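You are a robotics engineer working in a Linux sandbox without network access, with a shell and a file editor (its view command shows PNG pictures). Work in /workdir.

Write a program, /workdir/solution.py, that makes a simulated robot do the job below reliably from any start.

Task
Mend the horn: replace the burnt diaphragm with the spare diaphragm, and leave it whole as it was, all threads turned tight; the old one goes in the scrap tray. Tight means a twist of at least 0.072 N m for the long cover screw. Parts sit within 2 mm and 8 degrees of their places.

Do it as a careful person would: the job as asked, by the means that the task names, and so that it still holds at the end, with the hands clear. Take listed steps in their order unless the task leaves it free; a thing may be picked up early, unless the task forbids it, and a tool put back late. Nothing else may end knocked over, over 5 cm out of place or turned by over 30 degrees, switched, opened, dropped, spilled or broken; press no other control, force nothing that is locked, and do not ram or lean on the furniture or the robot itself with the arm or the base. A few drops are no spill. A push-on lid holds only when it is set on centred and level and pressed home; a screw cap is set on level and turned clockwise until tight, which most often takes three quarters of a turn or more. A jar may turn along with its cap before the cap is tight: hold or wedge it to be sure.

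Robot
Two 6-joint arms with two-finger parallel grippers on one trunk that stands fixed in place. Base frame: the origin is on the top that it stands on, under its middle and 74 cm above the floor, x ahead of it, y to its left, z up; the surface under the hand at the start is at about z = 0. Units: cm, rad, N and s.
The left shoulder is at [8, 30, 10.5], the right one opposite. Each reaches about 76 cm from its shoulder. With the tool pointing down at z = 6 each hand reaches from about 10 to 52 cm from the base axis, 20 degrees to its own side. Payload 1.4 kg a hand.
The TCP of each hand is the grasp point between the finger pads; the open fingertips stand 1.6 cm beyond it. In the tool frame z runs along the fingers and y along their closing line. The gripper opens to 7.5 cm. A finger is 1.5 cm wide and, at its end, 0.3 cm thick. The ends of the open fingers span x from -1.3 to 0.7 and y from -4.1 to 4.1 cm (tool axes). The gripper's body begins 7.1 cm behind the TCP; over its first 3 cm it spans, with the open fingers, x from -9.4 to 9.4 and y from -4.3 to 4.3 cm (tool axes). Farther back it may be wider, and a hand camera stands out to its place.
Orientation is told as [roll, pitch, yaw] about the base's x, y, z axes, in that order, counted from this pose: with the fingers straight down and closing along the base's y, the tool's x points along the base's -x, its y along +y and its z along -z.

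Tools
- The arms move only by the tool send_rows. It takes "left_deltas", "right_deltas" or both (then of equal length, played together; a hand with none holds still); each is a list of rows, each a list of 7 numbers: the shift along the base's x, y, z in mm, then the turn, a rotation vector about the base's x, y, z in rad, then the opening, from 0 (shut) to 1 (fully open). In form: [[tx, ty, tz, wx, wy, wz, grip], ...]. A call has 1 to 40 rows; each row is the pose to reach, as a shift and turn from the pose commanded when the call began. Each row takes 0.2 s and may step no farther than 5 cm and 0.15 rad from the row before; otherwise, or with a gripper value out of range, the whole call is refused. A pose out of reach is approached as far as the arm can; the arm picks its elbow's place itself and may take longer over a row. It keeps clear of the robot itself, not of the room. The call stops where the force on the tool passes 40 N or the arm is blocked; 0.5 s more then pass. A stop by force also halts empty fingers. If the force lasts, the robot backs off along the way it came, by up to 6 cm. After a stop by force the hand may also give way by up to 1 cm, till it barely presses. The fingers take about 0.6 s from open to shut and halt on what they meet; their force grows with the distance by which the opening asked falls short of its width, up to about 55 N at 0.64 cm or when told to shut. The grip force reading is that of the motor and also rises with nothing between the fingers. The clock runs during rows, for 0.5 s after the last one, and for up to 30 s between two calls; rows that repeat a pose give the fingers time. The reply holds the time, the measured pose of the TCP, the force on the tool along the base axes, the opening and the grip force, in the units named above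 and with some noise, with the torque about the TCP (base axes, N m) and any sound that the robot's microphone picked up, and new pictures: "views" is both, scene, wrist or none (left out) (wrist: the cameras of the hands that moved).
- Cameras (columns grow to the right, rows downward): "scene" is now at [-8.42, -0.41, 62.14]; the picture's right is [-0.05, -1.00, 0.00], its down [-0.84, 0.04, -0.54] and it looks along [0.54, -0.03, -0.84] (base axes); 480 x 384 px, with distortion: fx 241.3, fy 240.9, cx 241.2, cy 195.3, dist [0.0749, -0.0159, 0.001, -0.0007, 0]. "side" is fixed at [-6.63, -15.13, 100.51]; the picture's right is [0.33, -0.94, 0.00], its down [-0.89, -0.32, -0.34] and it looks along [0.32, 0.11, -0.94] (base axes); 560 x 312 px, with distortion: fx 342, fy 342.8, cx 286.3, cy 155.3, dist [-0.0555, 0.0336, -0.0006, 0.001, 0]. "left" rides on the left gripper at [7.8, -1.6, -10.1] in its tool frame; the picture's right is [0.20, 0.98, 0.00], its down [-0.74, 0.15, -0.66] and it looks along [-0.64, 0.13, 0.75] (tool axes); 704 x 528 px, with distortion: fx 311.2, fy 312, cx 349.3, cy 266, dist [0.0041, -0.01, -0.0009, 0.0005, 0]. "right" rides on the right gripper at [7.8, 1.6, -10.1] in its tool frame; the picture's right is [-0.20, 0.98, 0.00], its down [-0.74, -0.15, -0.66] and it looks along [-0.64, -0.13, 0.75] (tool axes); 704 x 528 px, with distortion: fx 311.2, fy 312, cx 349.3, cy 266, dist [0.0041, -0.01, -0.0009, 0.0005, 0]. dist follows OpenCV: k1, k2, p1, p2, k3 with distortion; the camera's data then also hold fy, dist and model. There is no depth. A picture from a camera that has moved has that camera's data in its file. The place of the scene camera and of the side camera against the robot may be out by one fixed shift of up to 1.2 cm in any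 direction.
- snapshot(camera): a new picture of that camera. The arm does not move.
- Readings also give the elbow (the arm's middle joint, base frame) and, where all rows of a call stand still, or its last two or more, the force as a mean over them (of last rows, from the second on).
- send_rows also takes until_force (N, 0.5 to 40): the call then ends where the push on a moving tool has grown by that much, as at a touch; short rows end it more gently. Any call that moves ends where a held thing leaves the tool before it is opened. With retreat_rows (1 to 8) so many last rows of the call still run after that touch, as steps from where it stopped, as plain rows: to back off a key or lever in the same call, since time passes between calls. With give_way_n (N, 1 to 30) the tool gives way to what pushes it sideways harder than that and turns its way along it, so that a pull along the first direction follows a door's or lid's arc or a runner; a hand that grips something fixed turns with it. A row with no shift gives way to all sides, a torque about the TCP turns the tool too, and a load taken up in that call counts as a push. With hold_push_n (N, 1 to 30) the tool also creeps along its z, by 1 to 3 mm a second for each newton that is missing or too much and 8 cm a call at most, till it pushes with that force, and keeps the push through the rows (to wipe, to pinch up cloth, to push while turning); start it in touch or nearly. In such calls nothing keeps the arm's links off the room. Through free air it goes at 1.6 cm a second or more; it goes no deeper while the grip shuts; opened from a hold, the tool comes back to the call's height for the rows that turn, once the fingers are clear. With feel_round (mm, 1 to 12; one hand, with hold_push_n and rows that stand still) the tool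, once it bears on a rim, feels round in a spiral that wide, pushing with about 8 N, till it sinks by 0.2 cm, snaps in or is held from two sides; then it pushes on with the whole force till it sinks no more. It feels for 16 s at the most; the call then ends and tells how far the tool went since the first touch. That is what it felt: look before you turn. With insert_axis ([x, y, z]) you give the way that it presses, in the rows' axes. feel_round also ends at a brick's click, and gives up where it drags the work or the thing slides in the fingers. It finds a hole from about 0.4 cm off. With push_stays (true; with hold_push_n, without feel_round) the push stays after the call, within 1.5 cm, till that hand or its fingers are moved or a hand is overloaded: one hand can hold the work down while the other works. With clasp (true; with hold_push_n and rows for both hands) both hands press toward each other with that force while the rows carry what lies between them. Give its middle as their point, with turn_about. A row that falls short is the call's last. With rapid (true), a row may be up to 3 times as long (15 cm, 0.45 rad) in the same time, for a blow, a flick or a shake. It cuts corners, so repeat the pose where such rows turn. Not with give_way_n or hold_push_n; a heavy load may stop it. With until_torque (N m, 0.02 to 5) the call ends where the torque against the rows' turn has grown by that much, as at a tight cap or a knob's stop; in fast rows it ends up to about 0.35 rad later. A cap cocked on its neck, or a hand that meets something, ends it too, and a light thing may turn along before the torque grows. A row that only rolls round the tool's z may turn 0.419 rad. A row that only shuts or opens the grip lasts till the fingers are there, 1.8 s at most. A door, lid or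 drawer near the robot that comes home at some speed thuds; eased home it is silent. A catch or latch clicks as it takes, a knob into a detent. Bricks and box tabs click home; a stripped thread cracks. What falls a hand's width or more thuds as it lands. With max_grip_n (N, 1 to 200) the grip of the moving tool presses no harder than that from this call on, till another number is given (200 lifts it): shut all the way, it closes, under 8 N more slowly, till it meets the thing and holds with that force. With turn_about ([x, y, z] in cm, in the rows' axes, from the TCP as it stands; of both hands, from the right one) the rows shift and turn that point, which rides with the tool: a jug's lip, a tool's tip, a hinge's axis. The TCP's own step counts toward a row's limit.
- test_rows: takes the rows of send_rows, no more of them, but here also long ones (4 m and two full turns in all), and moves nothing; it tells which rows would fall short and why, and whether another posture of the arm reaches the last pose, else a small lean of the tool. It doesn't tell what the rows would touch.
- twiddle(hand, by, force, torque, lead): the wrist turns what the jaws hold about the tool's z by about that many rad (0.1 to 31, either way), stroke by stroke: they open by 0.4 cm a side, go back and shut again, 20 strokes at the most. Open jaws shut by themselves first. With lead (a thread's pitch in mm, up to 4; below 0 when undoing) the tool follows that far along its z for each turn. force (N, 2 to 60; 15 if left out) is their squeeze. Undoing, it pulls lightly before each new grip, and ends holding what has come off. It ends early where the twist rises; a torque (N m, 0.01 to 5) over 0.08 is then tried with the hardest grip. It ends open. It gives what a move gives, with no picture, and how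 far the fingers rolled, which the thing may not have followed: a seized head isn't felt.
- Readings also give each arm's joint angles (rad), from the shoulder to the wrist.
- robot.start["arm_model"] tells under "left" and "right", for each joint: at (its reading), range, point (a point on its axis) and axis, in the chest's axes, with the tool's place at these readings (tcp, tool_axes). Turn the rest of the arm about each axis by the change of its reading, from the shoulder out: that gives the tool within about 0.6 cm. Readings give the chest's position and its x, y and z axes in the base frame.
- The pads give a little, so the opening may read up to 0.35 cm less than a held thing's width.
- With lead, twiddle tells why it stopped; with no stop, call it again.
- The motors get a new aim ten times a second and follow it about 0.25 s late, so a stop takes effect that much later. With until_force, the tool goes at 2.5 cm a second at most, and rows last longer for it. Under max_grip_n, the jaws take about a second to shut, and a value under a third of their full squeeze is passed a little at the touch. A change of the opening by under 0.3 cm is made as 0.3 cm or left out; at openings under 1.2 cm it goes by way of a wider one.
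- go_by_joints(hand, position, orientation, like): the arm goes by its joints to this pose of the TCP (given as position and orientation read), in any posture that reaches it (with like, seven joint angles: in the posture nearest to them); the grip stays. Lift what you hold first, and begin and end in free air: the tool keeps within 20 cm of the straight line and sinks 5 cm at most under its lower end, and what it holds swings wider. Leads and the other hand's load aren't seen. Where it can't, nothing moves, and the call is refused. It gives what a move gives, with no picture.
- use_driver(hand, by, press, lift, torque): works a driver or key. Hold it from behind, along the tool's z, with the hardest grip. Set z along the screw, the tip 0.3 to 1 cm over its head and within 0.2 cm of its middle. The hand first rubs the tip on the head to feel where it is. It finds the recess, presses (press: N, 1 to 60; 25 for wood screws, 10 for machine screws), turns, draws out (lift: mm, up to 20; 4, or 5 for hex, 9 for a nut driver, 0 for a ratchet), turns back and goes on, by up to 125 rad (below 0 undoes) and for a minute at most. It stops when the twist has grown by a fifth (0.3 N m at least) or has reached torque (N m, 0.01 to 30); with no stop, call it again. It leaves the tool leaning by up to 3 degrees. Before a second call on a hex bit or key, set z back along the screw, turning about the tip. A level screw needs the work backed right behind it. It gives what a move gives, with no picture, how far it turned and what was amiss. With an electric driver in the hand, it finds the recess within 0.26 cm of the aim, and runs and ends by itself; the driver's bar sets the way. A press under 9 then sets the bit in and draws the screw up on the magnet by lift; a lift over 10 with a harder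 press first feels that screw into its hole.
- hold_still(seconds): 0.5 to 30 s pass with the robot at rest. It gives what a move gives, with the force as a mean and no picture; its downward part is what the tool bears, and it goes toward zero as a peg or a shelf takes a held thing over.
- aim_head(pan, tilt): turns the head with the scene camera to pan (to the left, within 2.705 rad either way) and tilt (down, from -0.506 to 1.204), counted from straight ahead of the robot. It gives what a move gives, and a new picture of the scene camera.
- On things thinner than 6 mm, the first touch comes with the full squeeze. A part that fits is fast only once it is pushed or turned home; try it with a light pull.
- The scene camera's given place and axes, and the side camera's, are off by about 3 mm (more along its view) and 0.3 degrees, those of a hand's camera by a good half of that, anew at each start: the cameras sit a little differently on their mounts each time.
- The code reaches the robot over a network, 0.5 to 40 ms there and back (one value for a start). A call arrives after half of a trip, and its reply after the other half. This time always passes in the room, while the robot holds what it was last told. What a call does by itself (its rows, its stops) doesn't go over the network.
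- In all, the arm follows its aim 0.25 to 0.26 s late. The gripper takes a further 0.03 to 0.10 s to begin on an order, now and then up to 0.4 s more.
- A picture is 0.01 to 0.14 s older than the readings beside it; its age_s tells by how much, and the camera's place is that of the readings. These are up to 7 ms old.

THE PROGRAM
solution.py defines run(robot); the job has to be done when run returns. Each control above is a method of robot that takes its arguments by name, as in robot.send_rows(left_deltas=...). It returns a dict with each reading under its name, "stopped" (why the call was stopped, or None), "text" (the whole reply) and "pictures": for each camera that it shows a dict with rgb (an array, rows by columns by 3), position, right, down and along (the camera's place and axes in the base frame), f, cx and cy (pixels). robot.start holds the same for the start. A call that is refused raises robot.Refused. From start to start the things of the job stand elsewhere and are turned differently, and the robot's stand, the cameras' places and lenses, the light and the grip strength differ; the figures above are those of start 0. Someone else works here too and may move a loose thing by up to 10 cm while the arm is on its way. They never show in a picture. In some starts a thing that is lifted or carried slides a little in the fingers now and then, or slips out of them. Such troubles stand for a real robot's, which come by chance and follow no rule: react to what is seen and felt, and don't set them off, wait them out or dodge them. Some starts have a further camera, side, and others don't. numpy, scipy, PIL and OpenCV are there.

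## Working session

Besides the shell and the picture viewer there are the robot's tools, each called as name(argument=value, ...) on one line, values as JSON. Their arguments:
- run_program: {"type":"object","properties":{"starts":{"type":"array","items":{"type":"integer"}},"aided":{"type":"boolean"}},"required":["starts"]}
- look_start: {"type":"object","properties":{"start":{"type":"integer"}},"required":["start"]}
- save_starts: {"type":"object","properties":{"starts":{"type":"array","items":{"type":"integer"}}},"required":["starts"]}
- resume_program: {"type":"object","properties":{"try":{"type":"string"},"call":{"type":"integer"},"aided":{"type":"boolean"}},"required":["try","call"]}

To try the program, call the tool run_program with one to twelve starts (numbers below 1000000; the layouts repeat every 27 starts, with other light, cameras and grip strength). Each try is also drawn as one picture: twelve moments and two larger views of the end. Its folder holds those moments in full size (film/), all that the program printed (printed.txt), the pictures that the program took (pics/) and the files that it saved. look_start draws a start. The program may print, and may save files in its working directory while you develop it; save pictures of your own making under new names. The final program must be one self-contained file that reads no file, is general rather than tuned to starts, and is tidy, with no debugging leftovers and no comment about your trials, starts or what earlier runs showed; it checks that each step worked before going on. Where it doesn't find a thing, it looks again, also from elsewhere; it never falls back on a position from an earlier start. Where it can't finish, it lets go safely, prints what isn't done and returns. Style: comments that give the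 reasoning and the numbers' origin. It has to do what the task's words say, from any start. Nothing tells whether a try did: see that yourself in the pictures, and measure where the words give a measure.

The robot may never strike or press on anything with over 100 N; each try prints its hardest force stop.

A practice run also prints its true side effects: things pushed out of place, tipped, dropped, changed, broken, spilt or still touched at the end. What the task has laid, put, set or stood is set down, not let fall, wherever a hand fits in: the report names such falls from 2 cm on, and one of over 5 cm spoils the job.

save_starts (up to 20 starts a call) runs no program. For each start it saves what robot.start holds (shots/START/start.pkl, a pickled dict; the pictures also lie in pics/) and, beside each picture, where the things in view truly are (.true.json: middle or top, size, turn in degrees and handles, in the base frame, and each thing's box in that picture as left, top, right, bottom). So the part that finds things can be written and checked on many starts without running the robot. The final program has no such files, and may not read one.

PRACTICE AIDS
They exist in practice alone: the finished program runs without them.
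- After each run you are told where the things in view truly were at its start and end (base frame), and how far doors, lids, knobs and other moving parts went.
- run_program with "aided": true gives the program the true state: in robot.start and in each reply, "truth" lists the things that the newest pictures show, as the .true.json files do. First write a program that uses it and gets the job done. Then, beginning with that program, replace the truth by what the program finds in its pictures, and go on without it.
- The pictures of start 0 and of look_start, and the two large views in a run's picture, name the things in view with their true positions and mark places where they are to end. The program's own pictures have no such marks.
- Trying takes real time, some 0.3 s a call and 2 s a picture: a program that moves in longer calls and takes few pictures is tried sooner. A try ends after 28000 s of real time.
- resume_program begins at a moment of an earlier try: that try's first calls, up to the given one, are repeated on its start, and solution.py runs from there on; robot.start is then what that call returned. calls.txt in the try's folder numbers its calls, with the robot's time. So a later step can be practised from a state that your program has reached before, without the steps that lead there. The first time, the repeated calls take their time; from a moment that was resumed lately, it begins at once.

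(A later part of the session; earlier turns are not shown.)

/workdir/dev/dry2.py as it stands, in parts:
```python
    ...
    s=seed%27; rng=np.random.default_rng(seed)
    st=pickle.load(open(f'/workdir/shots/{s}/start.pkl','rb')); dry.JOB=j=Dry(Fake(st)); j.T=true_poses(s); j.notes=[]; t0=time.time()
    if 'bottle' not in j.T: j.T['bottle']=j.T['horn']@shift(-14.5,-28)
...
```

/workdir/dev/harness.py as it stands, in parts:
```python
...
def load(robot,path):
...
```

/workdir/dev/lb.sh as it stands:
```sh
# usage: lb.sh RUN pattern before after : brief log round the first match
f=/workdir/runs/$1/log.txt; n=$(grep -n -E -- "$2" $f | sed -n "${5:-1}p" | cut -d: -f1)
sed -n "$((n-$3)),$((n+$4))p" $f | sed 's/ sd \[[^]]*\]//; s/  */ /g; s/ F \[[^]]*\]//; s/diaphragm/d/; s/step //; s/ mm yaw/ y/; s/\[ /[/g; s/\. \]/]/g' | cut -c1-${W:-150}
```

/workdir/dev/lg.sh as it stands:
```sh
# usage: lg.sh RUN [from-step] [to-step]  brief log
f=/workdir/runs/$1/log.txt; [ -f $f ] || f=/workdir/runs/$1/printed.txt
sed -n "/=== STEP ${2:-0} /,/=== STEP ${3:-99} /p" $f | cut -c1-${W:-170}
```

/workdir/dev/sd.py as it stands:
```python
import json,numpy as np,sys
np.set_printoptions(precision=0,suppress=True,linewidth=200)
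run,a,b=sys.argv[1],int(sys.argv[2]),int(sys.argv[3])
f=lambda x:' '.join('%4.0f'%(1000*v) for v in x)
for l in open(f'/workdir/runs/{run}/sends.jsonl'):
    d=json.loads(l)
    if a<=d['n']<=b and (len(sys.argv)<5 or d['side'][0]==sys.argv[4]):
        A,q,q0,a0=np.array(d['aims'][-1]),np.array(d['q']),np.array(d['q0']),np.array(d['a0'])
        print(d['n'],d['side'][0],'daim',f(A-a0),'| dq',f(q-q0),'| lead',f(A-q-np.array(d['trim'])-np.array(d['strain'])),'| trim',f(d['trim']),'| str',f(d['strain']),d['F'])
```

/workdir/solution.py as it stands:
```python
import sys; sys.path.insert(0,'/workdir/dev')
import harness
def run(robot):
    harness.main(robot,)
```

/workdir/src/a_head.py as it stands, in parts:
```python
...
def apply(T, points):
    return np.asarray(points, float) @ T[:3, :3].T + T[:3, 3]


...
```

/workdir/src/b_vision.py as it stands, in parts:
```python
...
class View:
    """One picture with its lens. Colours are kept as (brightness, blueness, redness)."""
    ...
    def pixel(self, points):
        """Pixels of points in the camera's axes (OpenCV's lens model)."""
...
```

```bash
cd /workdir; cat src/g_job.py src/h_run.py
```

```text
# ---------------------------------------------------------------- the driver and the job

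# The hand holds the driver upright by its body, leaning by 55 degrees so as to reach high enough.
HOLD = hand_pose([.5, 0, 15.8], 0, np.radians(55))
WEIGHT = 3.1                # of the driver, from the wrist's force reading
TIGHT, LOOSE = 10.7, 11.1   # the height of a screw's head in either state
RECESS = .3                 # how far the tip sinks into a head


class Job(Fitter):
    """The steps of the repair. The right hand works the driver while the left hand's camera watches."""

    def __init__(self, robot):
        super().__init__(robot)
        self.stood = None       # the driver's pose in the block before it was taken
        self.mouth = None       # the right arm's readings, the hold and the block's pose as the tip left the hole
        self.anchor = None      # the right arm's readings as the tip came to rest in a screw

    def upright_at(self, tip, yaw):
        """The right hand's pose that has the driver upright with its tip there."""
        return upright(tip, yaw) @ inv(self.driver.local)

    def holster_yaw(self, height):
        """The driver's turn with its tip at that height in the block: up high the hand can't turn far."""
        bearing = self.right.bearing(self.hole())
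        swing = wrap(yaw_of(self.block.pose @ self.stood) - bearing)
        return bearing + np.interp(height, (1, 7), (swing, np.clip(swing, -.35, .35)))

    def hole(self):
        return apply(self.block.pose, STAND)

    def before_driver(self, back):
        """The hand drawn back that far from its hold, and raised to keep its camera off the arm's shoulder."""
        return self.driver.pose @ shift(x=-back, z=.55 * back) @ HOLD

    def take_driver(self):
        arm, driver = self.right, self.driver
        for _ in range(3):
            self.inspect(self.block, arm)
            self.travel(arm, self.before_driver(7))
            for back in (3.5, 0, None):
                if driver not in self.see(arm, self.block, driver):
                    break
                if back is not None:
                    arm.go(self.before_driver(back))
            else:
                arm.settle(driver.pose @ HOLD, (.15, .15, .15), .02)
                arm.grip(0, max_grip_n=200)
                if abs(arm.width - 4.16) < .3:
                    break
                arm.grip(7.5)
            arm.go(self.before_driver(7))
        else:
            raise GiveUp('the driver could not be gripped')
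        self.stood = driver.local
        self.take(arm, driver)
        self.see(arm, driver, self.block)
        place = driver.pose[:2, 3]
        arm.forces['weight'] = (apply(driver.local, 15.5 * UP), WEIGHT * UP)
        for height in (2, 4, 6.3, 9.5):
            arm.go(self.upright_at([*place, height], self.holster_yaw(height)), pace=1)
            if height == 6.3:
                self.mouth = arm.q, driver.local, self.block.pose
        self.see(arm, driver)

    def over_screw(self, k, height, offset=(0, 0)):
        tip = apply(self.horn.pose, [*BOLTS[k] + offset, height])
        return self.upright_at(tip, self.right.bearing(tip))

    def tip_from(self, k):
        """Where the driver's tip is: sideways from screw k, and over the table."""
        return apply(inv(self.horn.pose), self.driver.pose[:3, 3]) - [*BOLTS[k], 0]

    def watchpoints(self, k):
        """Two readings of the left arm, the nearer first, that show screw k from well apart."""
        middle, points = apply(self.horn.pose, [*BOLTS[k] / 2, 0]), []
        for swings in ((.35, .2, 0), (-.7, -.55, -.4)):
            for back, swing in itertools.product((14, 17), swings):
                q = self.left.reach(upright(middle, self.left.bearing(middle) + swing) @ hand_pose([-back, 0, 17], 0, np.pi / 4))
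                if q is not None and self.room(self.left, [q])[0] > 3:
                    points.append(q)
                    break
        return sorted(points, key=lambda q: abs(q - self.left.q).max())

    def watch(self):
        """Refine the horn's and the driver's poses by the left hand's camera; False if either is missed."""
        view = self.picture(self.left)
        return self.fit(view, self.left, self.horn) and self.fit(view, self.left, self.driver)

    def press(self, *forces):
        """Bear down with each force in turn, by aims that lead the anchor by the joints' give."""
        arm, aims = self.right, []
        for force in forces:
            arm.forces['press'] = (self.driver.local[:3, 3], -force * UP)
            aims.append(self.anchor + arm.trim + arm.strain(self.anchor))
        arm.send(aims)
        # The friction takes a varying part of the force, and so the give varies.
        arm.loosen(.0015)

    def aim_driver(self, k, height, offset):
        """Bring the tip to that height over screw k; False if the horn or the driver isn't seen."""
        arm = self.right
        self.travel(arm, self.over_screw(k, 12.8))
        self.driver.loosen([.1, .02, .1, .003, .015, .003], arm.pose @ shift(*PINCH))
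        self.see(arm, self.driver)
        for number, q in enumerate(self.watchpoints(k)):
            self.travel(self.left, q)
            if not self.watch():
                return False
            if number == 0:
                arm.go(self.over_screw(k, height + .2, offset), pace=.8)
        for _ in range(3):
            arm.settle(self.over_screw(k, height, offset), (.05, .05, .25), .025, self.driver.local[:3, 3])
            if not self.watch():
                return False
            if np.linalg.norm(self.tip_from(k)[:2] - offset) < .08:
                break
        return True

    def on_screw(self, k, within, low, high):
        """Whether the tip is seen within that distance of screw k, in a head that stands between those heights."""
        seen, tip = self.watch(), self.tip_from(k)
        return seen and np.linalg.norm(tip[:2]) < within and low < tip[2] + RECESS < high

    def run_motor(self, forces):
        """Bear down till the clutch clicks; True if it did, None if the tip slipped off."""
        start = self.driver.pose[:3, 3]
        for force in forces:
            self.press(force, force)
            if 'click' in self.right.reply['text']:
                return True
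            if np.linalg.norm((self.driver.pose[:3, 3] - start) * [1, 1, .5]) > .8:
                return None
        return False

    def sink_tip(self, k):
        """Lower the tip into screw k and lean on it lightly."""
        self.right.dip(TIGHT - RECESS - .05 - self.tip_from(k)[2], self.driver.local[:3, 3])
        self.anchor = self.right.q
        self.press(2, 4, 4)

    def run_driver(self, k, tighten):
        """Run the motor with the tip in screw k; True if the screw is then seen tight, or loose."""
        # The motor starts at about 8 N and needs some 4 s for the screw's 4 mm of thread. Going in,
        # the screw draws away from the tip, and the harder push also keeps the horn from turning along.
        clicked = self.run_motor((7, 10, 13, *([17] * 12 if tighten else [15] * 5)))
        if clicked:
            # The clutch lets go at about 0.2 N m. That twist stays in the wrist and would jam the tip.
            self.anchor = self.anchor + 1.6 * (self.right.q - self.anchor) * [0, 0, 0, 0, 1, 1]
        self.press(13, 10, 7, 5, 5)
        # The push shifts the screw and the cover by their play, about a millimetre each.
        head = TIGHT if tighten else LOOSE
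        return clicked is tighten and self.on_screw(k, .45, head - .2, head + .2)

    def draw_tip(self, k):
        """Ease off and lift the tip out of screw k, with a light tug if it sticks."""
        self.press(3, 0, 0)
        for _ in range(3):
            if self.right.dip(12.3 - self.tip_from(k)[2], self.driver.local[:3, 3]) < .7:
                break
            self.anchor = self.right.q
            self.press(-1, -2, 0, 0)

    def drive(self, k, tighten):
        """Run screw k in till it is tight, or out till it is free."""
        top, offset = LOOSE if tighten else TIGHT, np.zeros(2)
        for _ in range(9):
            if not self.aim_driver(k, LOOSE + .35, offset):
                self.park_driver()
                self.inspect(self.horn, self.left)
                continue
            self.sink_tip(k)
            # Till the bit has turned into the cross, it may stand nearly as high as the head.
            landed = self.on_screw(k, .3, TIGHT - .25, top + RECESS - .05)
            # The tip strays much the same way each time it comes down, so the next aim allows for that.
            offset = np.clip(.6 * (offset - self.tip_from(k)[:2]), -.2, .2)
            done = landed and self.run_driver(k, tighten)
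            self.draw_tip(k)
            if done:
                return
            top = LOOSE
        raise GiveUp(f'screw {k + 1} could not be turned')

    def drive_all(self, tighten):
        self.inspect(self.horn, self.left)
        self.travel(self.left, self.watchpoints(0)[0])
        for k in (2, 0, 1):
            self.drive(k, tighten)
        self.park_driver()

    def park_driver(self):
        self.travel(self.right, self.upright_at([25, -33, 14], -.15))

    def drives_in(self):
        """Whether the way bar's green end is pushed in, which leaves the red end standing out."""
        view = self.picture(self.right)
        label, shares = labels(view), []
        for colour, side in (('green', 1), ('red', -1)):
            end = [[-.4, side * y, BAR + z] for y in (2.35, 2.55, 2.75) for z in (-.25, 0, .25)]
            u, v = view.pixel(apply(inv(view.pose) @ self.driver.pose, end)).round().astype(int).T
            shares.append(np.mean(label[v.clip(0, len(label) - 1), u] == list(MATERIALS).index(colour)))
        return shares[1] > shares[0]

    def reverse_driver(self):
        """Push the way bar's green end in with the shut fingers of the left hand."""
        left, driver = self.left, self.driver

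        def poke(y):
            return driver.pose @ hand_pose([0, y, BAR - .1], -np.pi / 2, 1.3) @ shift(z=-1.9)

        # Here, above everything on the table, the bar points at the left arm and both arms have room.
        self.stand_back(left)
        self.travel(self.right, self.upright_at([26, -14, 15], .45))
        for _ in range(4):
            self.see(self.right, driver)
            if self.drives_in():
                break
            self.travel(left, poke(12))
            left.grip(7.5)
            self.see(left, driver)
            left.grip(0, max_grip_n=20)
            left.go(poke(5))
            self.see(left, driver)
            left.settle(poke(4), (.15, .15, .15), .04, 1.9 * UP)
            # The soft arms give by about 2 cm before the bar snaps over.
            away = poke(12)
            for pose in [poke(y) for y in np.arange(3.2, -.5, -.6)]:
                left.go(pose, pace=.5)
                if 'click' in left.reply['text']:
                    break
            left.go(away)
            left.trim[:] = 0
        else:
            raise GiveUp('the driver could not be set to drive in')
        left.grip(7.5)
        self.park_driver()

    def return_driver(self):
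        """Stand the driver in its hole again, feeling for the hole with the tip."""
        arm, driver = self.right, self.driver
        self.inspect(self.block, arm)
        self.see(arm, driver)
        # Going back to the readings at which the tip left the hole cancels the arm's errors.
        q, local, block = self.mouth
        moved = np.linalg.norm(self.hole() - apply(block, STAND)) > 1
        place = (self.hole() if moved else apply(arm.truly(q)[0], local[:3, 3]))[:2]
        self.travel(arm, self.upright_at([*place, 9.5], self.holster_yaw(9.5)))
        # The hole takes a tip that is 3 mm off, so tries 4 mm apart leave no gaps.
        offsets = [(0, 0)] + [(r * np.cos(a), r * np.sin(a)) for r, n in ((.4, 6), (.8, 12))
                              for a in np.linspace(0, 2 * np.pi, n, endpoint=False)]
        for offset in offsets:
            tip = driver.local[:3, 3]
            arm.settle(arm.above(self.upright_at([*place + offset, 6.8], self.holster_yaw(7)), .9, tip), (.1, .1, .25), .025, tip)
            arm.dip(5.6 - driver.pose[2, 3], tip)
            if driver.pose[2, 3] < 6.2:
                break
            arm.dip(7.8 - driver.pose[2, 3], tip)
        else:
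            raise GiveUp('the hole in the tool block was not found')
        place = driver.pose[:2, 3]
        for height in (4, 2.3, 1):
            arm.go(self.upright_at([*place, height], self.holster_yaw(height)), pace=.8)
        arm.dip(STAND[2] - .15 - driver.pose[2, 3], tip)
        if driver.pose[2, 3] > 2:
            raise GiveUp('the driver does not go down into its hole')
        away = self.before_driver(7)
        driver.hand_to(self.block)
        arm.let_go(7.5)
        arm.go(away)

    def handle(self, part, attempt):
        """Persist at a part; if the left hand alone can't get at it, the right one parts with the driver to help."""
        try:
            self.persist(part, attempt)
        except GiveUp:
            if part.holder is not None:
                raise
            self.return_driver()
            self.persist(part, attempt)
            self.take_driver()
            self.park_driver()

    def open_horn(self):
        for part in (self.ring, self.burnt):
            part.put(shift(z=PARTS[part.name].seat), [.1, .1, .02, .003, .003, .03], self.horn)
        for _ in range(2):
            with contextlib.suppress(HeldDown):
                return self.handle(self.cover, self.park_part)
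            self.drive_all(False)
        self.handle(self.cover, self.park_part)

    def close_horn(self):
        # Only in its place do the screws drop into their threads, so a cover that they hold needs no second try.
        with contextlib.suppress(HeldDown):
            self.handle(self.cover, self.install)

    def put_down(self, arm):
        """Lay what a hand holds on a free spot of the table; the driver is laid on its side."""
        thing = arm.held
        rest = frame(rot([0, 1.5, 0]), 2.5 * UP) @ shift(z=-16) if thing is self.driver else np.eye(4)
        for spot, turn in itertools.product(self.spots(self.ring), (0, .8, -.8, 1.5, -1.5)):
            place = upright(spot, arm.bearing(spot) - heading_of(inv(thing.local)) + turn) @ rest
            q = arm.reach(shift(z=3) @ place @ inv(thing.local))
            if q is not None and self.room(arm, [q])[0] > 2:
                self.travel(arm, q)
                arm.dip(-3.3)
                break
        thing.hand_to(None)
        arm.let_go(7.5)
        arm.dip(5)

    def free_hand(self, arm):
        if arm.held is self.driver:
            with contextlib.suppress(GiveUp):
                self.return_driver()
        if arm.held:
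            self.put_down(arm)

    def clear_hands(self):
        for arm in self.arms:
            self.travel(arm, arm.folded(0))

    def steps(self):
        return [
            ('find the things', self.survey),
            ('lay the spare diaphragm ready', lambda: self.persist(self.spare, self.make_ready)),
            ('take the driver', self.take_driver),
            ('undo the cover screws', lambda: self.drive_all(False)),
            ('take off the cover', self.open_horn),
            ('take out the ring', lambda: self.handle(self.ring, self.park_part)),
            ('lay the burnt diaphragm in the scrap tray', lambda: self.handle(self.burnt, self.scrap)),
            ('put in the spare diaphragm', lambda: self.handle(self.spare, self.install)),
            ('put in the ring', lambda: self.handle(self.ring, self.install)),
            ('put on the cover', self.close_horn),
            ('set the driver to drive in', self.reverse_driver),
            ('tighten the cover screws', lambda: self.drive_all(True)),
            ('put the driver back', self.return_driver),
            ('take the hands away', self.clear_hands)]


def run(robot):
    job = Job(robot)
    steps = job.steps()
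    for number, (_, step) in enumerate(steps):
        try:
            step()
        except (GiveUp, robot.Refused) as trouble:
            print(f'Stopped: {trouble}. Not done:', '; '.join(name for name, _ in steps[number:]))
            break
    else:
        return
    for arm in job.arms:
        with contextlib.suppress(GiveUp, robot.Refused):
            job.free_hand(arm)
            job.travel(arm, arm.folded(0))
```

```bash
cd /workdir; ls dev; cat dev/mk.sh; cat dev/harness.py 2>/dev/null | head -120; ls runs | tail -12
```

```text
__pycache__
base.py
build.py
cal0.pkl
cam.py
dry.py
dry2.py
dryall.sh
e1.py
e2.py
e3.py
e4.py
ed.py
ex.py
exj.py
exp_c2.py
exp_cov.py
exp_drop.py
exp_ring.py
fing.py
finger0.pkl
fit.py
harness.py
kin.py
lastp.py
lb.sh
lg.sh
lib.py
lugs.py
mk.sh
mont.py
o1.txt
o2.txt
raw.py
rg.py
rg2.py
rg3.py
rg4.py
rg_ref.pkl
sd.py
seatstat.py
sh.py
steps.py
t1.py
t10.py
t11.py
t12.py
t13.py
t14.py
t15.py
t16.py
t17.py
t18.py
t19.py
t2.py
t20.py
t21.py
t22.py
t23.py
t24.py
t25.py
t3.py
t30.py
t31.py
t32.py
t33.py
t34.py
t35.py
t36.py
t37.py
t4.py
t40.py
t41.py
t5.py
t50.py
t51.py
t52.py
t53.py
t6.py
t60.py
t61.py
t62.py
t7.py
t8.py
t9.py
ts.py
tt.py
# usage: mk.sh [args of main]
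cat > /workdir/solution.py <<EE
import sys; sys.path.insert(0,'/workdir/dev')
import harness
def run(robot):
    harness.main(robot,$1)
EE
from lib import *
import functools,traceback
TN={'horn':('speaker horn',0),'cover':('blue driver cover',0),'ring':('ring',0),'burnt diaphragm':('burnt diaphragm',0),'spare diaphragm':('spare diaphragm',0),
    'driver':('electric cross screwdriver shaft',0),'tool block':('tool block',0),'scrap tray':('scrap tray',0),'pad':('pink',0),'screw block':('screw block',0),'bottle':('spirit',0)}
class Rec:
    def __init__(s,r,n=0): s.r=r; s.start=r.start; s.Refused=r.Refused; s.last=dict(r.start); s.n=n; s.pic={}
    def __getattr__(s,k):
        if k.startswith('__') or k=='r': raise AttributeError(k)
        f=getattr(s.r,k)
        def g(**kw):
            o=f(**kw); s.last={**s.last,**o}; s.n+=1
            for c,p in (o.get('pictures') or {}).items(): s.pic=dict(n=s.n,k=s.pic.get('k',-1)+1,cam=c,meta={k:v for k,v in p.items() if k!='rgb'})
            if o.get('stopped'): print('   !! STOPPED',s.n,k,o['stopped'])
            for l in o['text'].split('\n'):
                if k!='test_rows' and l.strip() and not l.startswith(('left_','right_','left joints','right joints','chest','head','t:','picture')): print('   ##',s.n,l[:250])
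            return o
        return g
def true_of(L,name):
    for t in L.get('truth') or []:
        if TN[name][0] in t['name'] and not(name=='ring' and 'ring' not in t['name'].split()): return t
def err(job,t):
    x=true_of(job.robot.last,t.name)
    if not x or not t.found: return ''
    P=t.pose
    if t.name=='driver': return 'ERR %s mm tilt %s'%(((P[:3,3]-x['pivot'])*10).round(1),((P[:2,2]-x['axis'][:2])*57).round(1))
    mid={'horn':(0,0,4.15),'cover':(.44,0,2),'ring':(0,0,.45),'tool block':(0,0,3.5),'scrap tray':(0,0,1.5),'pad':(0,0,.4),'screw block':(0,0,1.3),'bottle':(0,0,4.1)}.get(t.name,(0,0,.8))
    return 'ERR %s mm yaw %.0f tilt %s'%(((apply(P,mid)-x['centre'])*10).round(1),np.degrees(wrap(yaw_of(P)-np.radians(x['yaw']+(0 if t.name=='tool block' else 90)))),x.get('tilt'))
_Fit=Fit; LAST=[]
import lib
class SpyFit(_Fit):
    def __init__(s,view,solids,guess,doubt,others=(),start=None):
        _Fit.__init__(s,view,solids,guess,doubt,others,start); s.args=(guess,doubt); LAST.append(s)
lib.Fit=SpyFit
DEPTH=[0]
def short(x):
    if isinstance(x,Arm): return x.side
    if isinstance(x,Thing): return x.name
    if isinstance(x,np.ndarray): return str((x[:3,3] if x.shape==(4,4) else x).round(2))
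    if isinstance(x,(float,np.floating)): return '%.2f'%x
    if isinstance(x,Grip): return '%s h%.2f t%.2f'%(x.arm.side,heading_of(x.pose),np.arctan2(x.pose[:2,2]@[np.cos(heading_of(x.pose)),np.sin(heading_of(x.pose))],-x.pose[2,2]))
    if isinstance(x,list) and len(x)>4: return '[%d]'%len(x)
    if isinstance(x,(list,tuple)): return '('+','.join(short(y) for y in x)+')'
    if isinstance(x,View): return 'view'
    return str(x)[:40]
def traced(cls,name,result=False):
    f=getattr(cls,name)
    @functools.wraps(f)
    def g(s,*a,**k):
        tag=(s.side+'.' if isinstance(s,Arm) else '')+name+'('+', '.join(short(x) for x in a)+')'
        if not result: print(' '*DEPTH[0]+'>',tag,'#%d t%.0f'%(s.robot.n,s.robot.last['t']),flush=True)
        DEPTH[0]+=1; n0=s.robot.n
        try: r=f(s,*a,**k)
        finally: DEPTH[0]-=1
        if result:
            x=''
            if isinstance(s,Arm): x='at %s w %.2f F %s calls %d'%(s.pose[:3,3],s.width,s.reply[s.side+'_ft_force'],s.robot.n-n0)
            if name=='on_screw': x=s.tip_from(a[0])
            if name=='sits': x=(gap(s.seat_of(a[0]),a[0].pose)*[10,10,10,57,57,57]).round(1)
            if name=='cover_comes_free': x=(gap(s.seat_of(s.cover),s.cover.pose)*[10,10,10,57,57,57]).round(1)
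            if name=='search' and r: x='%s yaw %.0f %s'%(a[1].pose[:3,3],np.degrees(yaw_of(a[1].pose)),err(s,a[1]))
            print(' '*DEPTH[0]+'=',tag,short(r),x)
        elif r is not None and name not in('overview',): print(' '*DEPTH[0]+'<',name,short(r))
        return r
    setattr(cls,name,g)
for n in ('overview','hunt','inspect','pick','set_down','seat','recover','park_part','scrap','install','aim_driver','sink_tip','run_driver','line_up','drive','stand_back'):
    if n!='stand_back': traced(Job,n)
for n in ('search','waiting_place','drives_in','on_screw','cover_comes_free','sits'): traced(Job,n,True)
for n in ('settle','dip','grip'): traced(Arm,n,True)
_fit=Job.fit
def fit(job,view,arm,thing,*a,**k):
    cam=inv(arm.pose@arm.mount); poses={t.name:cam@t.pose for t in job.known()}
    if k.get('again'): print(' '*DEPTH[0]+'TURN again')
    LAST.clear(); r=_fit(job,view,arm,thing,*a,**k)
    if not LAST: return r
    F=LAST[0]; guess,doubt=F.args; wide=0; n=job.robot.pic['n']
    for j,W in enumerate(LAST[1:]):
        if W.sound() and W.count>1.2*F.count+3: F=W; wide=2 if W.prior[5,5]-doubt[5,5]>.009 else 1
    print(' '*DEPTH[0]+('.' if r else 'X')+' wM'[wide],n,arm.side[0],thing.name,'%.2f/%d'%(F.share,F.count),'step',(gap(guess,F.pose)*[10,10,10,57,57,57]).round(1),'sd',(np.sqrt(np.diag(doubt))*[10,10,10,57,57,57]).round(1),err(job,thing))
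    os.makedirs('fits',exist_ok=True); tag='fits/%03d_%s%s'%(n,thing.name.split()[0],'b' if a else '')
    cv2.imwrite(tag+'.jpg',draw(view,F,sc=2,pad=40))
    pickle.dump(dict(pic=job.robot.pic,hidden=np.packbits(view.hidden),guess=guess,doubt=doubt,poses=poses,name=thing.name,ok=r,cam=inv(cam),fit=F.pose,truth=job.robot.last.get('truth'),width=arm.width,mount=arm.mount),open(tag+'.pkl','wb'))
    LAST.clear(); return r
Job.fit=fit
_press=Job.press
def press(job,*F):
    _press(job,*F); L=job.robot.last
    print(' '*DEPTH[0]+'p',F,'tip',min((job.tip_from(k) for k in range(3)),key=lambda v:abs(v[:2]).sum()),'F',L['right_ft_force'],L['right_ft_torque'])
Job.press=press
_send=Arm.send
def send(a,aims,**o):
    q0,a0,s0=a.q.copy(),a.aim.copy(),a.slack[0]
    try: return _send(a,aims,**o)
    finally:
        with open('sends.jsonl','a') as f: f.write(json.dumps(dict(n=a.robot.n,side=a.side,q0=q0.tolist(),a0=a0.tolist(),aims=np.array(aims).tolist(),q=a.q.tolist(),slack=a.slack[0],err=a.errors.tolist(),trim=a.trim.tolist(),strain=a.strain(a.q).tolist(),t=a.reply['t'],F=a.reply[a.side+'_ft_force'],w=a.width))+'\n')
Arm.send=send
def save(job,name):
    r=job.robot; job.robot=None; keep=[a.reply for a in job.arms]
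    for a in job.arms: a.robot=None; a.reply={k:v for k,v in a.reply.items() if k!='pictures'}
    pickle.dump((job,r.n),open(name,'wb')); job.robot=r
    for a,k in zip(job.arms,keep): a.robot=r; a.reply=k
def load(robot,path):
    job,n=pickle.load(open(path,'rb')); job.robot=Rec(robot,n)
    for a in job.arms: a.robot=job.robot
    for k,v in (('failed',[]),):
        if not hasattr(job,k): setattr(job,k,v)
    for t in job.things.values():
        t.solids=MODELS[t.name]
        if not hasattr(t,'last_seen'): t.last_seen=t.pose if t.found else None
    job.left.other,job.right.other=job.right,job.left
    return job
def main(robot,*a,**k):
    out=sys.stdout
    with open('log.txt','w',buffering=1) as f, contextlib.redirect_stdout(f): job=main_(robot,*a,**k)
    L=open('log.txt').read().split('\n'); c=collections.Counter(l.strip()[:2] for l in L)
    for l in L:
        if l.startswith(('FAILED','=== DONE','[')) or 'STOPPED' in l or 'slipped' in l: print(l[:200])
    print('X',c['X '],'M',c['.M'],'pick False',sum('< pick False' in l for l in L),'seat False',sum('< seat False' in l for l in L),'sink',sum('> sink_tip' in l for l in L),'run_driver',sum('> run_driver' in l for l in L),'hunt',sum('> hunt' in l for l in L))
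def main_(robot,state=None,first=0,last=99):
    job=load(robot,state) if state else Job(Rec(robot)); t0=time.time()
    steps=job.steps()
054_start36
054_start8
055_start8
056_start8
057_start17
057_start19
057_start20
057_start21
057_start22
057_start24
057_start25
057_start26
```

```bash
cd /workdir; W=200 bash dev/lg.sh 057_start24 298 316; sed -n 300,316p runs/057_start24/calls.txt | cut -c1-200
```

```text
300 485.1 s send_rows
301 486.3 s send_rows
302 488.4 s send_rows
303 489.3 s send_rows
304 490.3 s send_rows
305 491.0 s send_rows
306 499.4 s send_rows
307 500.2 s send_rows
308 502.7 s send_rows
309 504.4 s send_rows
310 505.5 s send_rows
311 507.8 s send_rows
312 508.8 s send_rows
313 509.5 s send_rows
314 511.3 s send_rows
315 516.7 s send_rows
316 517.4 s send_rows
```

```bash
cd /workdir; cat dev/lg.sh; grep -n "306" runs/057_start24/log.txt | head; bash dev/lb.sh 057_start24 "leant" 12 14 | cut -c1-330 | head -60; python dev/sd.py 057_start24 305 312 l
```

```text
# usage: lg.sh RUN [from-step] [to-step]  brief log
f=/workdir/runs/$1/log.txt; [ -f $f ] || f=/workdir/runs/$1/printed.txt
sed -n "/=== STEP ${2:-0} /,/=== STEP ${3:-99} /p" $f | cut -c1-${W:-170}
276:   ## 306 the left forearm leant on something, up to 16 N
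 = waiting_place(ring, [9]) (left h-0.00 t-0.20,[33.64 41.69 0]) 
 > pick(ring, left h-0.00 t-0.20) #290 t466
 = left.grip(7.50) None at [27.77 -1.49 7.78] w 7.50 calls 1
 . 293 l ring 0.60/89 [-0.7 1.5 0. 0.4 0.2 3.1] ERR [0.7 10.8 0.6] y 102 tilt 180
 . 295 l ring 0.62/93 [-0.7 0.6 0.3 0.2 0.1 -1.7] ERR [0.7 11.4 1] y 100 tilt 180
 . 297 l ring 0.51/79 [0. 0.4 -0. 0. 0.1 -0.1] ERR [0.5 11.5 1.1] y 100 tilt 180
 = left.settle([27. -0.82 2.58], (0.15,0.15,0.10), 0.03) True at [27.14 -0.96 2.66] w 7.50 calls 1
 = left.grip(0) None at [27.14 -0.98 2.69] w 5.35 calls 3
 = left.dip(3) 0.07 at [27.51 -1.35 5.71] w 5.35 calls 3
 . 305 l ring 0.70/138 [-3.8 -1.5 0.2 0.6 -0.5 -0.2] ERR [2.1 10.7 2.1] y 91 tilt 175
 < pick True
 > set_down(left, [33.64 41.69 0]) #305 t491
 ## 306 the left forearm leant on something, up to 16 N
 ## 307 the left forearm leant on something, up to 13 N
 . 307 l ring 0.74/142 [0. -0. -0. -0.2 0. 0] ERR [-11.9 21.9 3] y 92 tilt 170
 ## 308 the left forearm leant on something, up to 35 N
 ## 308 hardest press of base, trunk or arm so far: 35 N
 !! STOPPED 309 send_rows stopped in row 6 (left hand): the arm was blocked; the commanded pose is now the measured one
 ## 309 the left forearm leant on something, up to 35 N
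 ## 309 hardest press of base, trunk or arm so far: 35 N
 ## 309 stops so far: 1
 ## 309 stopped in row 6 (left hand): the arm was blocked; the commanded pose is now the measured one
 = left.dip(-4.62) 4.57 at [34.92 40.67 7.13] w 5.35 calls 1
 ## 310 the left forearm leant on something, up to 12 N
 ## 310 hardest press of base, trunk or arm so far: 35 N
 ## 310 stops so far: 1
 = left.grip(7.50) None at [34.96 40.72 7.16] w 7.45 calls 1
305 l daim    0    0    0    0    0    0 | dq    0    0    0    0    0    0 | lead   -1  -18    3   -5   -2   -5 | trim    3   -2    2   -1   -0    4 | str   -0   -1   -1    1   -2    0 [2.1, -2.4, 0.3]
306 l daim -1423 -320  402 -146    9  -89 | dq -1354 -326  390 -150   13  -82 | lead  -70  -11   15   -0   -6  -11 | trim    3   -2    2   -1   -0    4 | str   -0   -1   -1    0   -2    0 [5.1, -5.5, 0.4]
307 l daim    0    0    0    0    0    0 | dq    0    0    0    0    0    0 | lead  -13  -12   14   -2   -6  -10 | trim  -54   -1    3    1   -0    2 | str   -0   -1   -1    0   -2    0 [5.9, -5.2, -0.4]
308 l daim  -56  147   -1   19   -7    0 | dq   -6   22  -12   29   -4   -1 | lead  -63  113   25  -12   -9   -8 | trim  -54   -1    3    1   -0    2 | str    0   -1   -1    0   -2    0 [-3.6, -16.0, 5.9]
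309 l daim   63   48  -25   12    9    8 | dq   15    2   -7   25   -2    2 | lead  -12  155    7  -25    2   -2 | trim  -56    3    3    1   -0    2 | str   -0   -1   -1    1   -2    0 [-0.9, -1.7, -0.7]
310 l daim  -56    3    3    1   -0    2 | dq   -0    1   -3    1    1   -1 | lead    3   -1    3   -1   -1    1 | trim  -56    3    3    1   -0    2 | str    0    0    0    0    0    0 [4.0, -4.3, 0.1]
311 l daim   -5 -117   -3    1    1   -1 | dq  -21  -88   15   44    2    0 | lead   19  -31  -15  -44   -2   -0 | trim  -56    3    3    1   -0    2 | str    0    0    0    0    0    0 [3.8, -2.5, -2.4]
312 l daim   21  -25  -15  -44   -2   -0 | dq    0  -12    3  -10   -0    1 | lead   40  -43  -33  -78   -4   -1 | trim  -56    3    3    1   -0    2 | str    0    0    0    0    0    0 [-0.1, -0.6, -0.4]
```

```bash
cd /workdir; ls runs/057_start24 runs/057_start24/film | head -40; ls runs/057_start24/pics | head -200 | tr '\n' ' ' | cut -c1-1500; cat dev/raw.py; cat dev/lib.py
```

```text
runs/057_start24:
calls.txt
film
film.png
fits
log.txt
pics
printed.txt
s0.pkl
s1.pkl
s10.pkl
s11.pkl
s12.pkl
s13.pkl
s2.pkl
s3.pkl
s4.pkl
s5.pkl
s6.pkl
s7.pkl
s8.pkl
s9.pkl
sends.jsonl
solution.py

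runs/057_start24/film:
00_0s.png
01_37s.png
02_81s.png
03_138s.png
04_190s.png
05_264s.png
06_366s.png
07_477s.png
08_629s.png
09_780s.png
10_917s.png
11_1064s.png
000_left.json 000_left.png 000_right.json 000_right.png 000_scene.json 000_scene.png 000_side.json 000_side.png 012_scene.json 012_scene.png 017_left.json 017_left.png 021_right.json 021_right.png 024_right.json 024_right.png 059_right.json 059_right.png 062_right.json 062_right.png 064_right.json 064_right.png 073_right.json 073_right.png 076_right.json 076_right.png 087_right.json 087_right.png 091_right.json 091_right.png 094_right.json 094_right.png 096_right.json 096_right.png 099_right.json 099_right.png 101_right.json 101_right.png 106_right.json 106_right.png 112_right.json 112_right.png 115_left.json 115_left.png 118_right.json 118_right.png 121_left.json 121_left.png 125_left.json 125_left.png 137_left.json 137_left.png 142_left.json 142_left.png 153_left.json 153_left.png 160_right.json 160_right.png 162_left.json 162_left.png 166_left.json 166_left.png 173_left.json 173_left.png 179_left.json 179_left.png 190_left.json 190_left.png 196_right.json 196_right.png 199_left.json 199_left.png 202_left.json 202_left.png 205_left.json 205_left.png 211_left.json 211_left.png 221_left.json 221_left.png 230_left.json 230_left.png 233_left.json 233_left.png 235_left.json 235_left.png 241_left.json 241_left.png 246_left.json 246_left.png 248_left.json 248_left.png 257_left.json 257_left.png 261_left.json 261_left.png 264_left.json 264_left.png 266_left.json 266_left.png 277_left.json 277_left.png 287_scene.json 287_scene.png 289_left.json 289_left.png 291_left.json 291_left.pn
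from harness import *
# raw.py RUN x0 y0 x1 y1 fitname... : crops of raw pictures
run=glob.glob('/workdir/runs/%s*'%sys.argv[1])[0]; x0,y0,x1,y1=map(int,sys.argv[2:6]); ims=[]
for p in sys.argv[6:]:
    f=sorted(glob.glob(f'{run}/fits/{p}*.pkl'))[0]; d=pickle.load(open(f,'rb'))
    g=sorted((x for x in glob.glob(run+'/pics/*.png') if not os.path.basename(x).startswith('000')),key=lambda x:int(os.path.basename(x).split('_')[0]))[d['pic']['k']]
    ims.append(cv2.imread(g)[y0:y1,x0:x1])
c=min(len(ims),3); sheet(ims,'/workdir/v/a.png',c,1600//max(c,2),sys.argv[6:])
import sys,glob,pickle,time,os,json
sys.path.insert(0,'/workdir/dev')
for _f in sorted(glob.glob('/workdir/src/[a-h]_*.py')): exec(compile(open(_f).read(),_f,'exec'))
np.set_printoptions(suppress=True,precision=2,linewidth=190)
def draw(v,Fs,sc=2,pad=25,flip=True):
    im=cv2.resize(np.clip(v.rgb[:,:,::-1]*np.where(v.hidden,.7,1.25)[...,None],0,255).astype(np.uint8),None,fx=sc,fy=sc,interpolation=cv2.INTER_CUBIC)
    al=[]
    for F in (Fs if isinstance(Fs,list) else [Fs]):
        if not hasattr(F,'points'): continue
        uv=v.pixel(apply(F.pose,F.points)); al.append(uv)
        for p,g in zip(uv,F.good): cv2.circle(im,tuple(np.round(((p+.5)*sc-.5)*16).astype(int)),14,(0,255,0) if g else (0,0,255),-1,cv2.LINE_AA,4)
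    if al:
        uv=np.vstack(al); lo=np.maximum((uv.min(0)-pad)*sc,0).astype(int); hi=((uv.max(0)+pad)*sc).astype(int)
        if (hi>lo+4).all() and lo[0]<im.shape[1] and lo[1]<im.shape[0]: im=im[lo[1]:hi[1],lo[0]:hi[0]]
    return np.ascontiguousarray(im[::-1,::-1] if flip else im)
def sheet(ims,path,cols=4,size=480,labels=None):
    rows=(len(ims)+cols-1)//cols; M=np.zeros((rows*size,cols*size,3),np.uint8)
    for k,i in enumerate(ims):
        s=size/max(i.shape[:2]); i=cv2.resize(i,None,fx=s,fy=s,interpolation=cv2.INTER_AREA if s<1 else cv2.INTER_CUBIC)[:size,:size].copy()
        if labels: cv2.putText(i,str(labels[k]),(3,14),0,.5,(0,255,255),1)
        M[k//cols*size:k//cols*size+i.shape[0],k%cols*size:k%cols*size+i.shape[1]]=i
    cv2.imwrite(path,M)
def cov(t,r): return np.diag(np.r_[[t]*3,[r]*3]**2)
def calib(V,Ts,fn,p0,sig,rounds=5,others=None,doubts=None):
    """bundle adjust model parameters; Ts = first guesses of the model in each camera"""
    from scipy.spatial import cKDTree
    names=list(p0); p=dict(p0); G=list(Ts); others=others or [()]*len(V); doubts=doubts or [cov(.5,.05)]*len(V)
    for it in range(rounds):
        F=[Fit(v,fn(p),g,d,o,start=None if it==0 else T) for v,T,g,o,d in zip(V,Ts,G,others,doubts)]; Ts=[f.pose for f in F]
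        s=np.array([sig.get(n,sig['*']) for n in names]); H=np.diag(1/s**2); b=np.array([p0[n]-p[n] for n in names])/s**2
        for v,T,g,o,d in zip(V,Ts,G,others,doubts):
            E=Edges(v,fn(p),T,o)
            if len(E.points)<12: continue
            reach=[7,5,4,3,2.5,2.5,2.5,2.5][min(it,7)]
            aims,tr=match(v,E.pixels,E.normals,E.weights,reach,E.shiny); px,J=pixel_slopes(v,T,E.points,E.normals); r=((aims-px)*E.normals).sum(1)
            w=tr/(1+(3*r/reach)**2)**2/.5**2; A=[]
            base=np.vstack([x.outline(inv(T)[:3,3]) for x in fn(p)])
            for n in names:
                q=dict(p); q[n]+=.01; rows=np.vstack([x.outline(inv(T)[:3,3]) for x in fn(q)])
                if len(rows)!=len(base): q[n]-=.02; rows=np.vstack([x.outline(inv(T)[:3,3]) for x in fn(q)])
                i=cKDTree(base[:,:3]).query(E.points)[1] if len(rows)==len(base) else cKDTree(rows[:,:3]).query(E.points)[1]
                dd=rows[i,:3]-E.points; dd-=rows[i,3:]*(dd*rows[i,3:]).sum(1)[:,None]
                A.append((J[:,:3]*dd).sum(1)/(q[n]-p[n]))
            A=np.array(A).T; K=np.linalg.inv(d); Hp=np.linalg.inv(J.T*w@J+K); B=A.T*w@J
            H+=A.T*w@A-B@Hp@B.T; b+=A.T@(w*r)-B@Hp@(J.T@(w*r)+K@gap(T,g))
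        for n,x in zip(names,np.linalg.solve(H,b)): p[n]+=x
        print(it,{n:round(float(p[n]),2) for n in names},[round(float(f.share),2) for f in F])
    print('sd',dict(zip(names,np.sqrt(np.diag(np.linalg.inv(H))).round(3).tolist())))
    return p,[Fit(v,fn(p),g,d,o,start=T) for v,T,g,o,d in zip(V,Ts,G,others,doubts)]
class Fake:
    def __init__(s,start): s.start=start
def truth(L,name): return [t for t in L.get('truth',[]) if t['name'].startswith(name)]
def show_truth(L,*names):
    for t in L.get('truth',[]):
        if any(n in t['name'] for n in names): print('   T',{k:v for k,v in t.items() if k not in('box','moves','shut_open','size')})
def brief(o,side='right'): print('REPLY',' | '.join(l for l in o['text'].split('\n') if not l.startswith(('left_' if side=='right' else 'right_','chest','head',side+'_elbow',side+' joints'))))
```

```bash
cd /workdir; ls runs/057_start24/pics | grep png | sed -n 48,66p | tr '\n' ' '; python - <<'E'
import cv2,numpy as np,glob
r='/workdir/runs/057_start24/'
fs=[r+'pics/307_left.png',r+'pics/313_left.png',r+'pics/287_scene.png',r+'pics/000_left.png',r+'pics/000_side.png',r+'film/08_629s.png']
ims=[]
for f in fs:
    i=cv2.imread(f)
    if i is None: print('no',f); i=np.zeros((10,10,3),np.uint8)
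    s=min(660/i.shape[1],500/i.shape[0]); i=cv2.resize(i,None,fx=s,fy=s); M=np.zeros((500,660,3),np.uint8); M[:i.shape[0],:i.shape[1]]=i; ims.append(M)
cv2.imwrite('/workdir/v/a.png',np.vstack([np.hstack(ims[:3]),np.hstack(ims[3:])]))
E
```

```text
261_left.png 264_left.png 266_left.png 277_left.png 287_scene.png 289_left.png 291_left.png 293_left.png 296_left.png 297_left.png 298_left.png 301_left.png 303_left.png 305_left.png 315_left.png 325_scene.png 327_left.png 329_left.png 330_left.png no /workdir/runs/057_start24/pics/307_left.png
no /workdir/runs/057_start24/pics/313_left.png[ WARN:0@0.016] global loadsave.cpp:275 findDecoder imread_('/workdir/runs/057_start24/pics/307_left.png'): can't open/read file: check file path/integrity
[ WARN:0@0.018] global loadsave.cpp:275 findDecoder imread_('/workdir/runs/057_start24/pics/313_left.png'): can't open/read file: check file path/integrity
```

View /workdir/v/a.png

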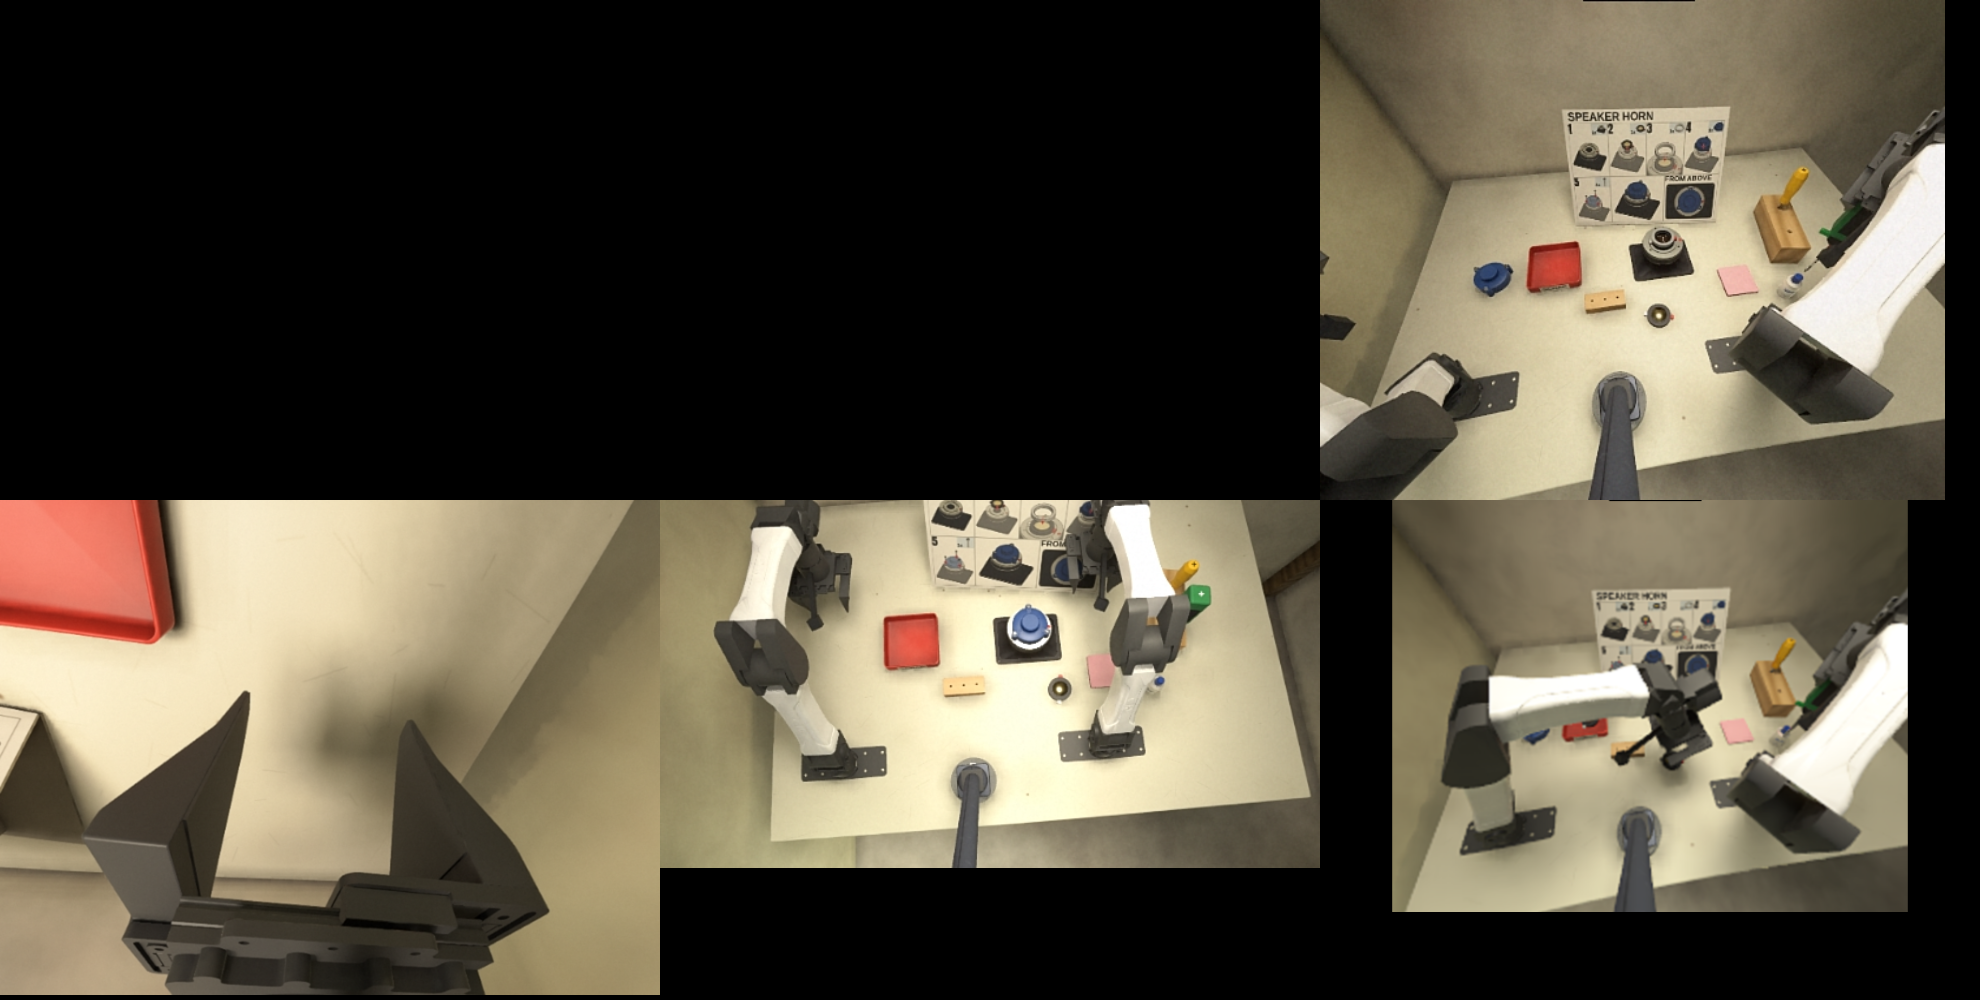

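```bash
cd /workdir; ls shots | tr '\n' ' '; cat > /tmp/top.py <<'E'
import sys; sys.path.insert(0,'/workdir/dev')
from lib import *
ims=[];lab=[]
for s in sys.argv[1:]:
    st=pickle.load(open(f'/workdir/shots/{s}/start.pkl','rb'))
    cam='side' if 'side' in st['pictures'] else 'scene'
    v=View(st['pictures'][cam])
    X,Y=np.mgrid[90:-30:-.4,100:-100:-.4]
    P=apply(inv(v.pose),np.dstack([X,Y,0*X])); px=v.pixel(P).astype(np.float32)
    im=cv2.remap(st['pictures'][cam]['rgb'][:,:,::-1].copy(),px[...,0],px[...,1],cv2.INTER_LINEAR)
    for y in range(-80,81,10):
        u=int((100-y)/.4); cv2.line(im,(u,290),(u,300 if y%50 else 0),(0,0,255),1)
    for x in (0,50): cv2.line(im,(0,int((90-x)/.4)),(500,int((90-x)/.4)),(0,0,255),1)
    cv2.putText(im,s+cam,(3,14),0,.5,(0,255,255),1)
    ims.append(im)
while len(ims)%4: ims.append(ims[0]*0)
cv2.imwrite('/workdir/v/a.png',np.vstack([np.hstack(ims[k:k+4]) for k in range(0,len(ims),4)]))
E
python /tmp/top.py 24 0 1 2 3 4 5 6 7 8 9 10 11 12 13 14
```

```text
0 1 10 11 12 13 14 15 16 17 18 19 2 20 21 22 23 24 25 26 27 28 29 3 30 31 32 33 34 35 36 37 38 39 4 5 6 7 8 9 
```

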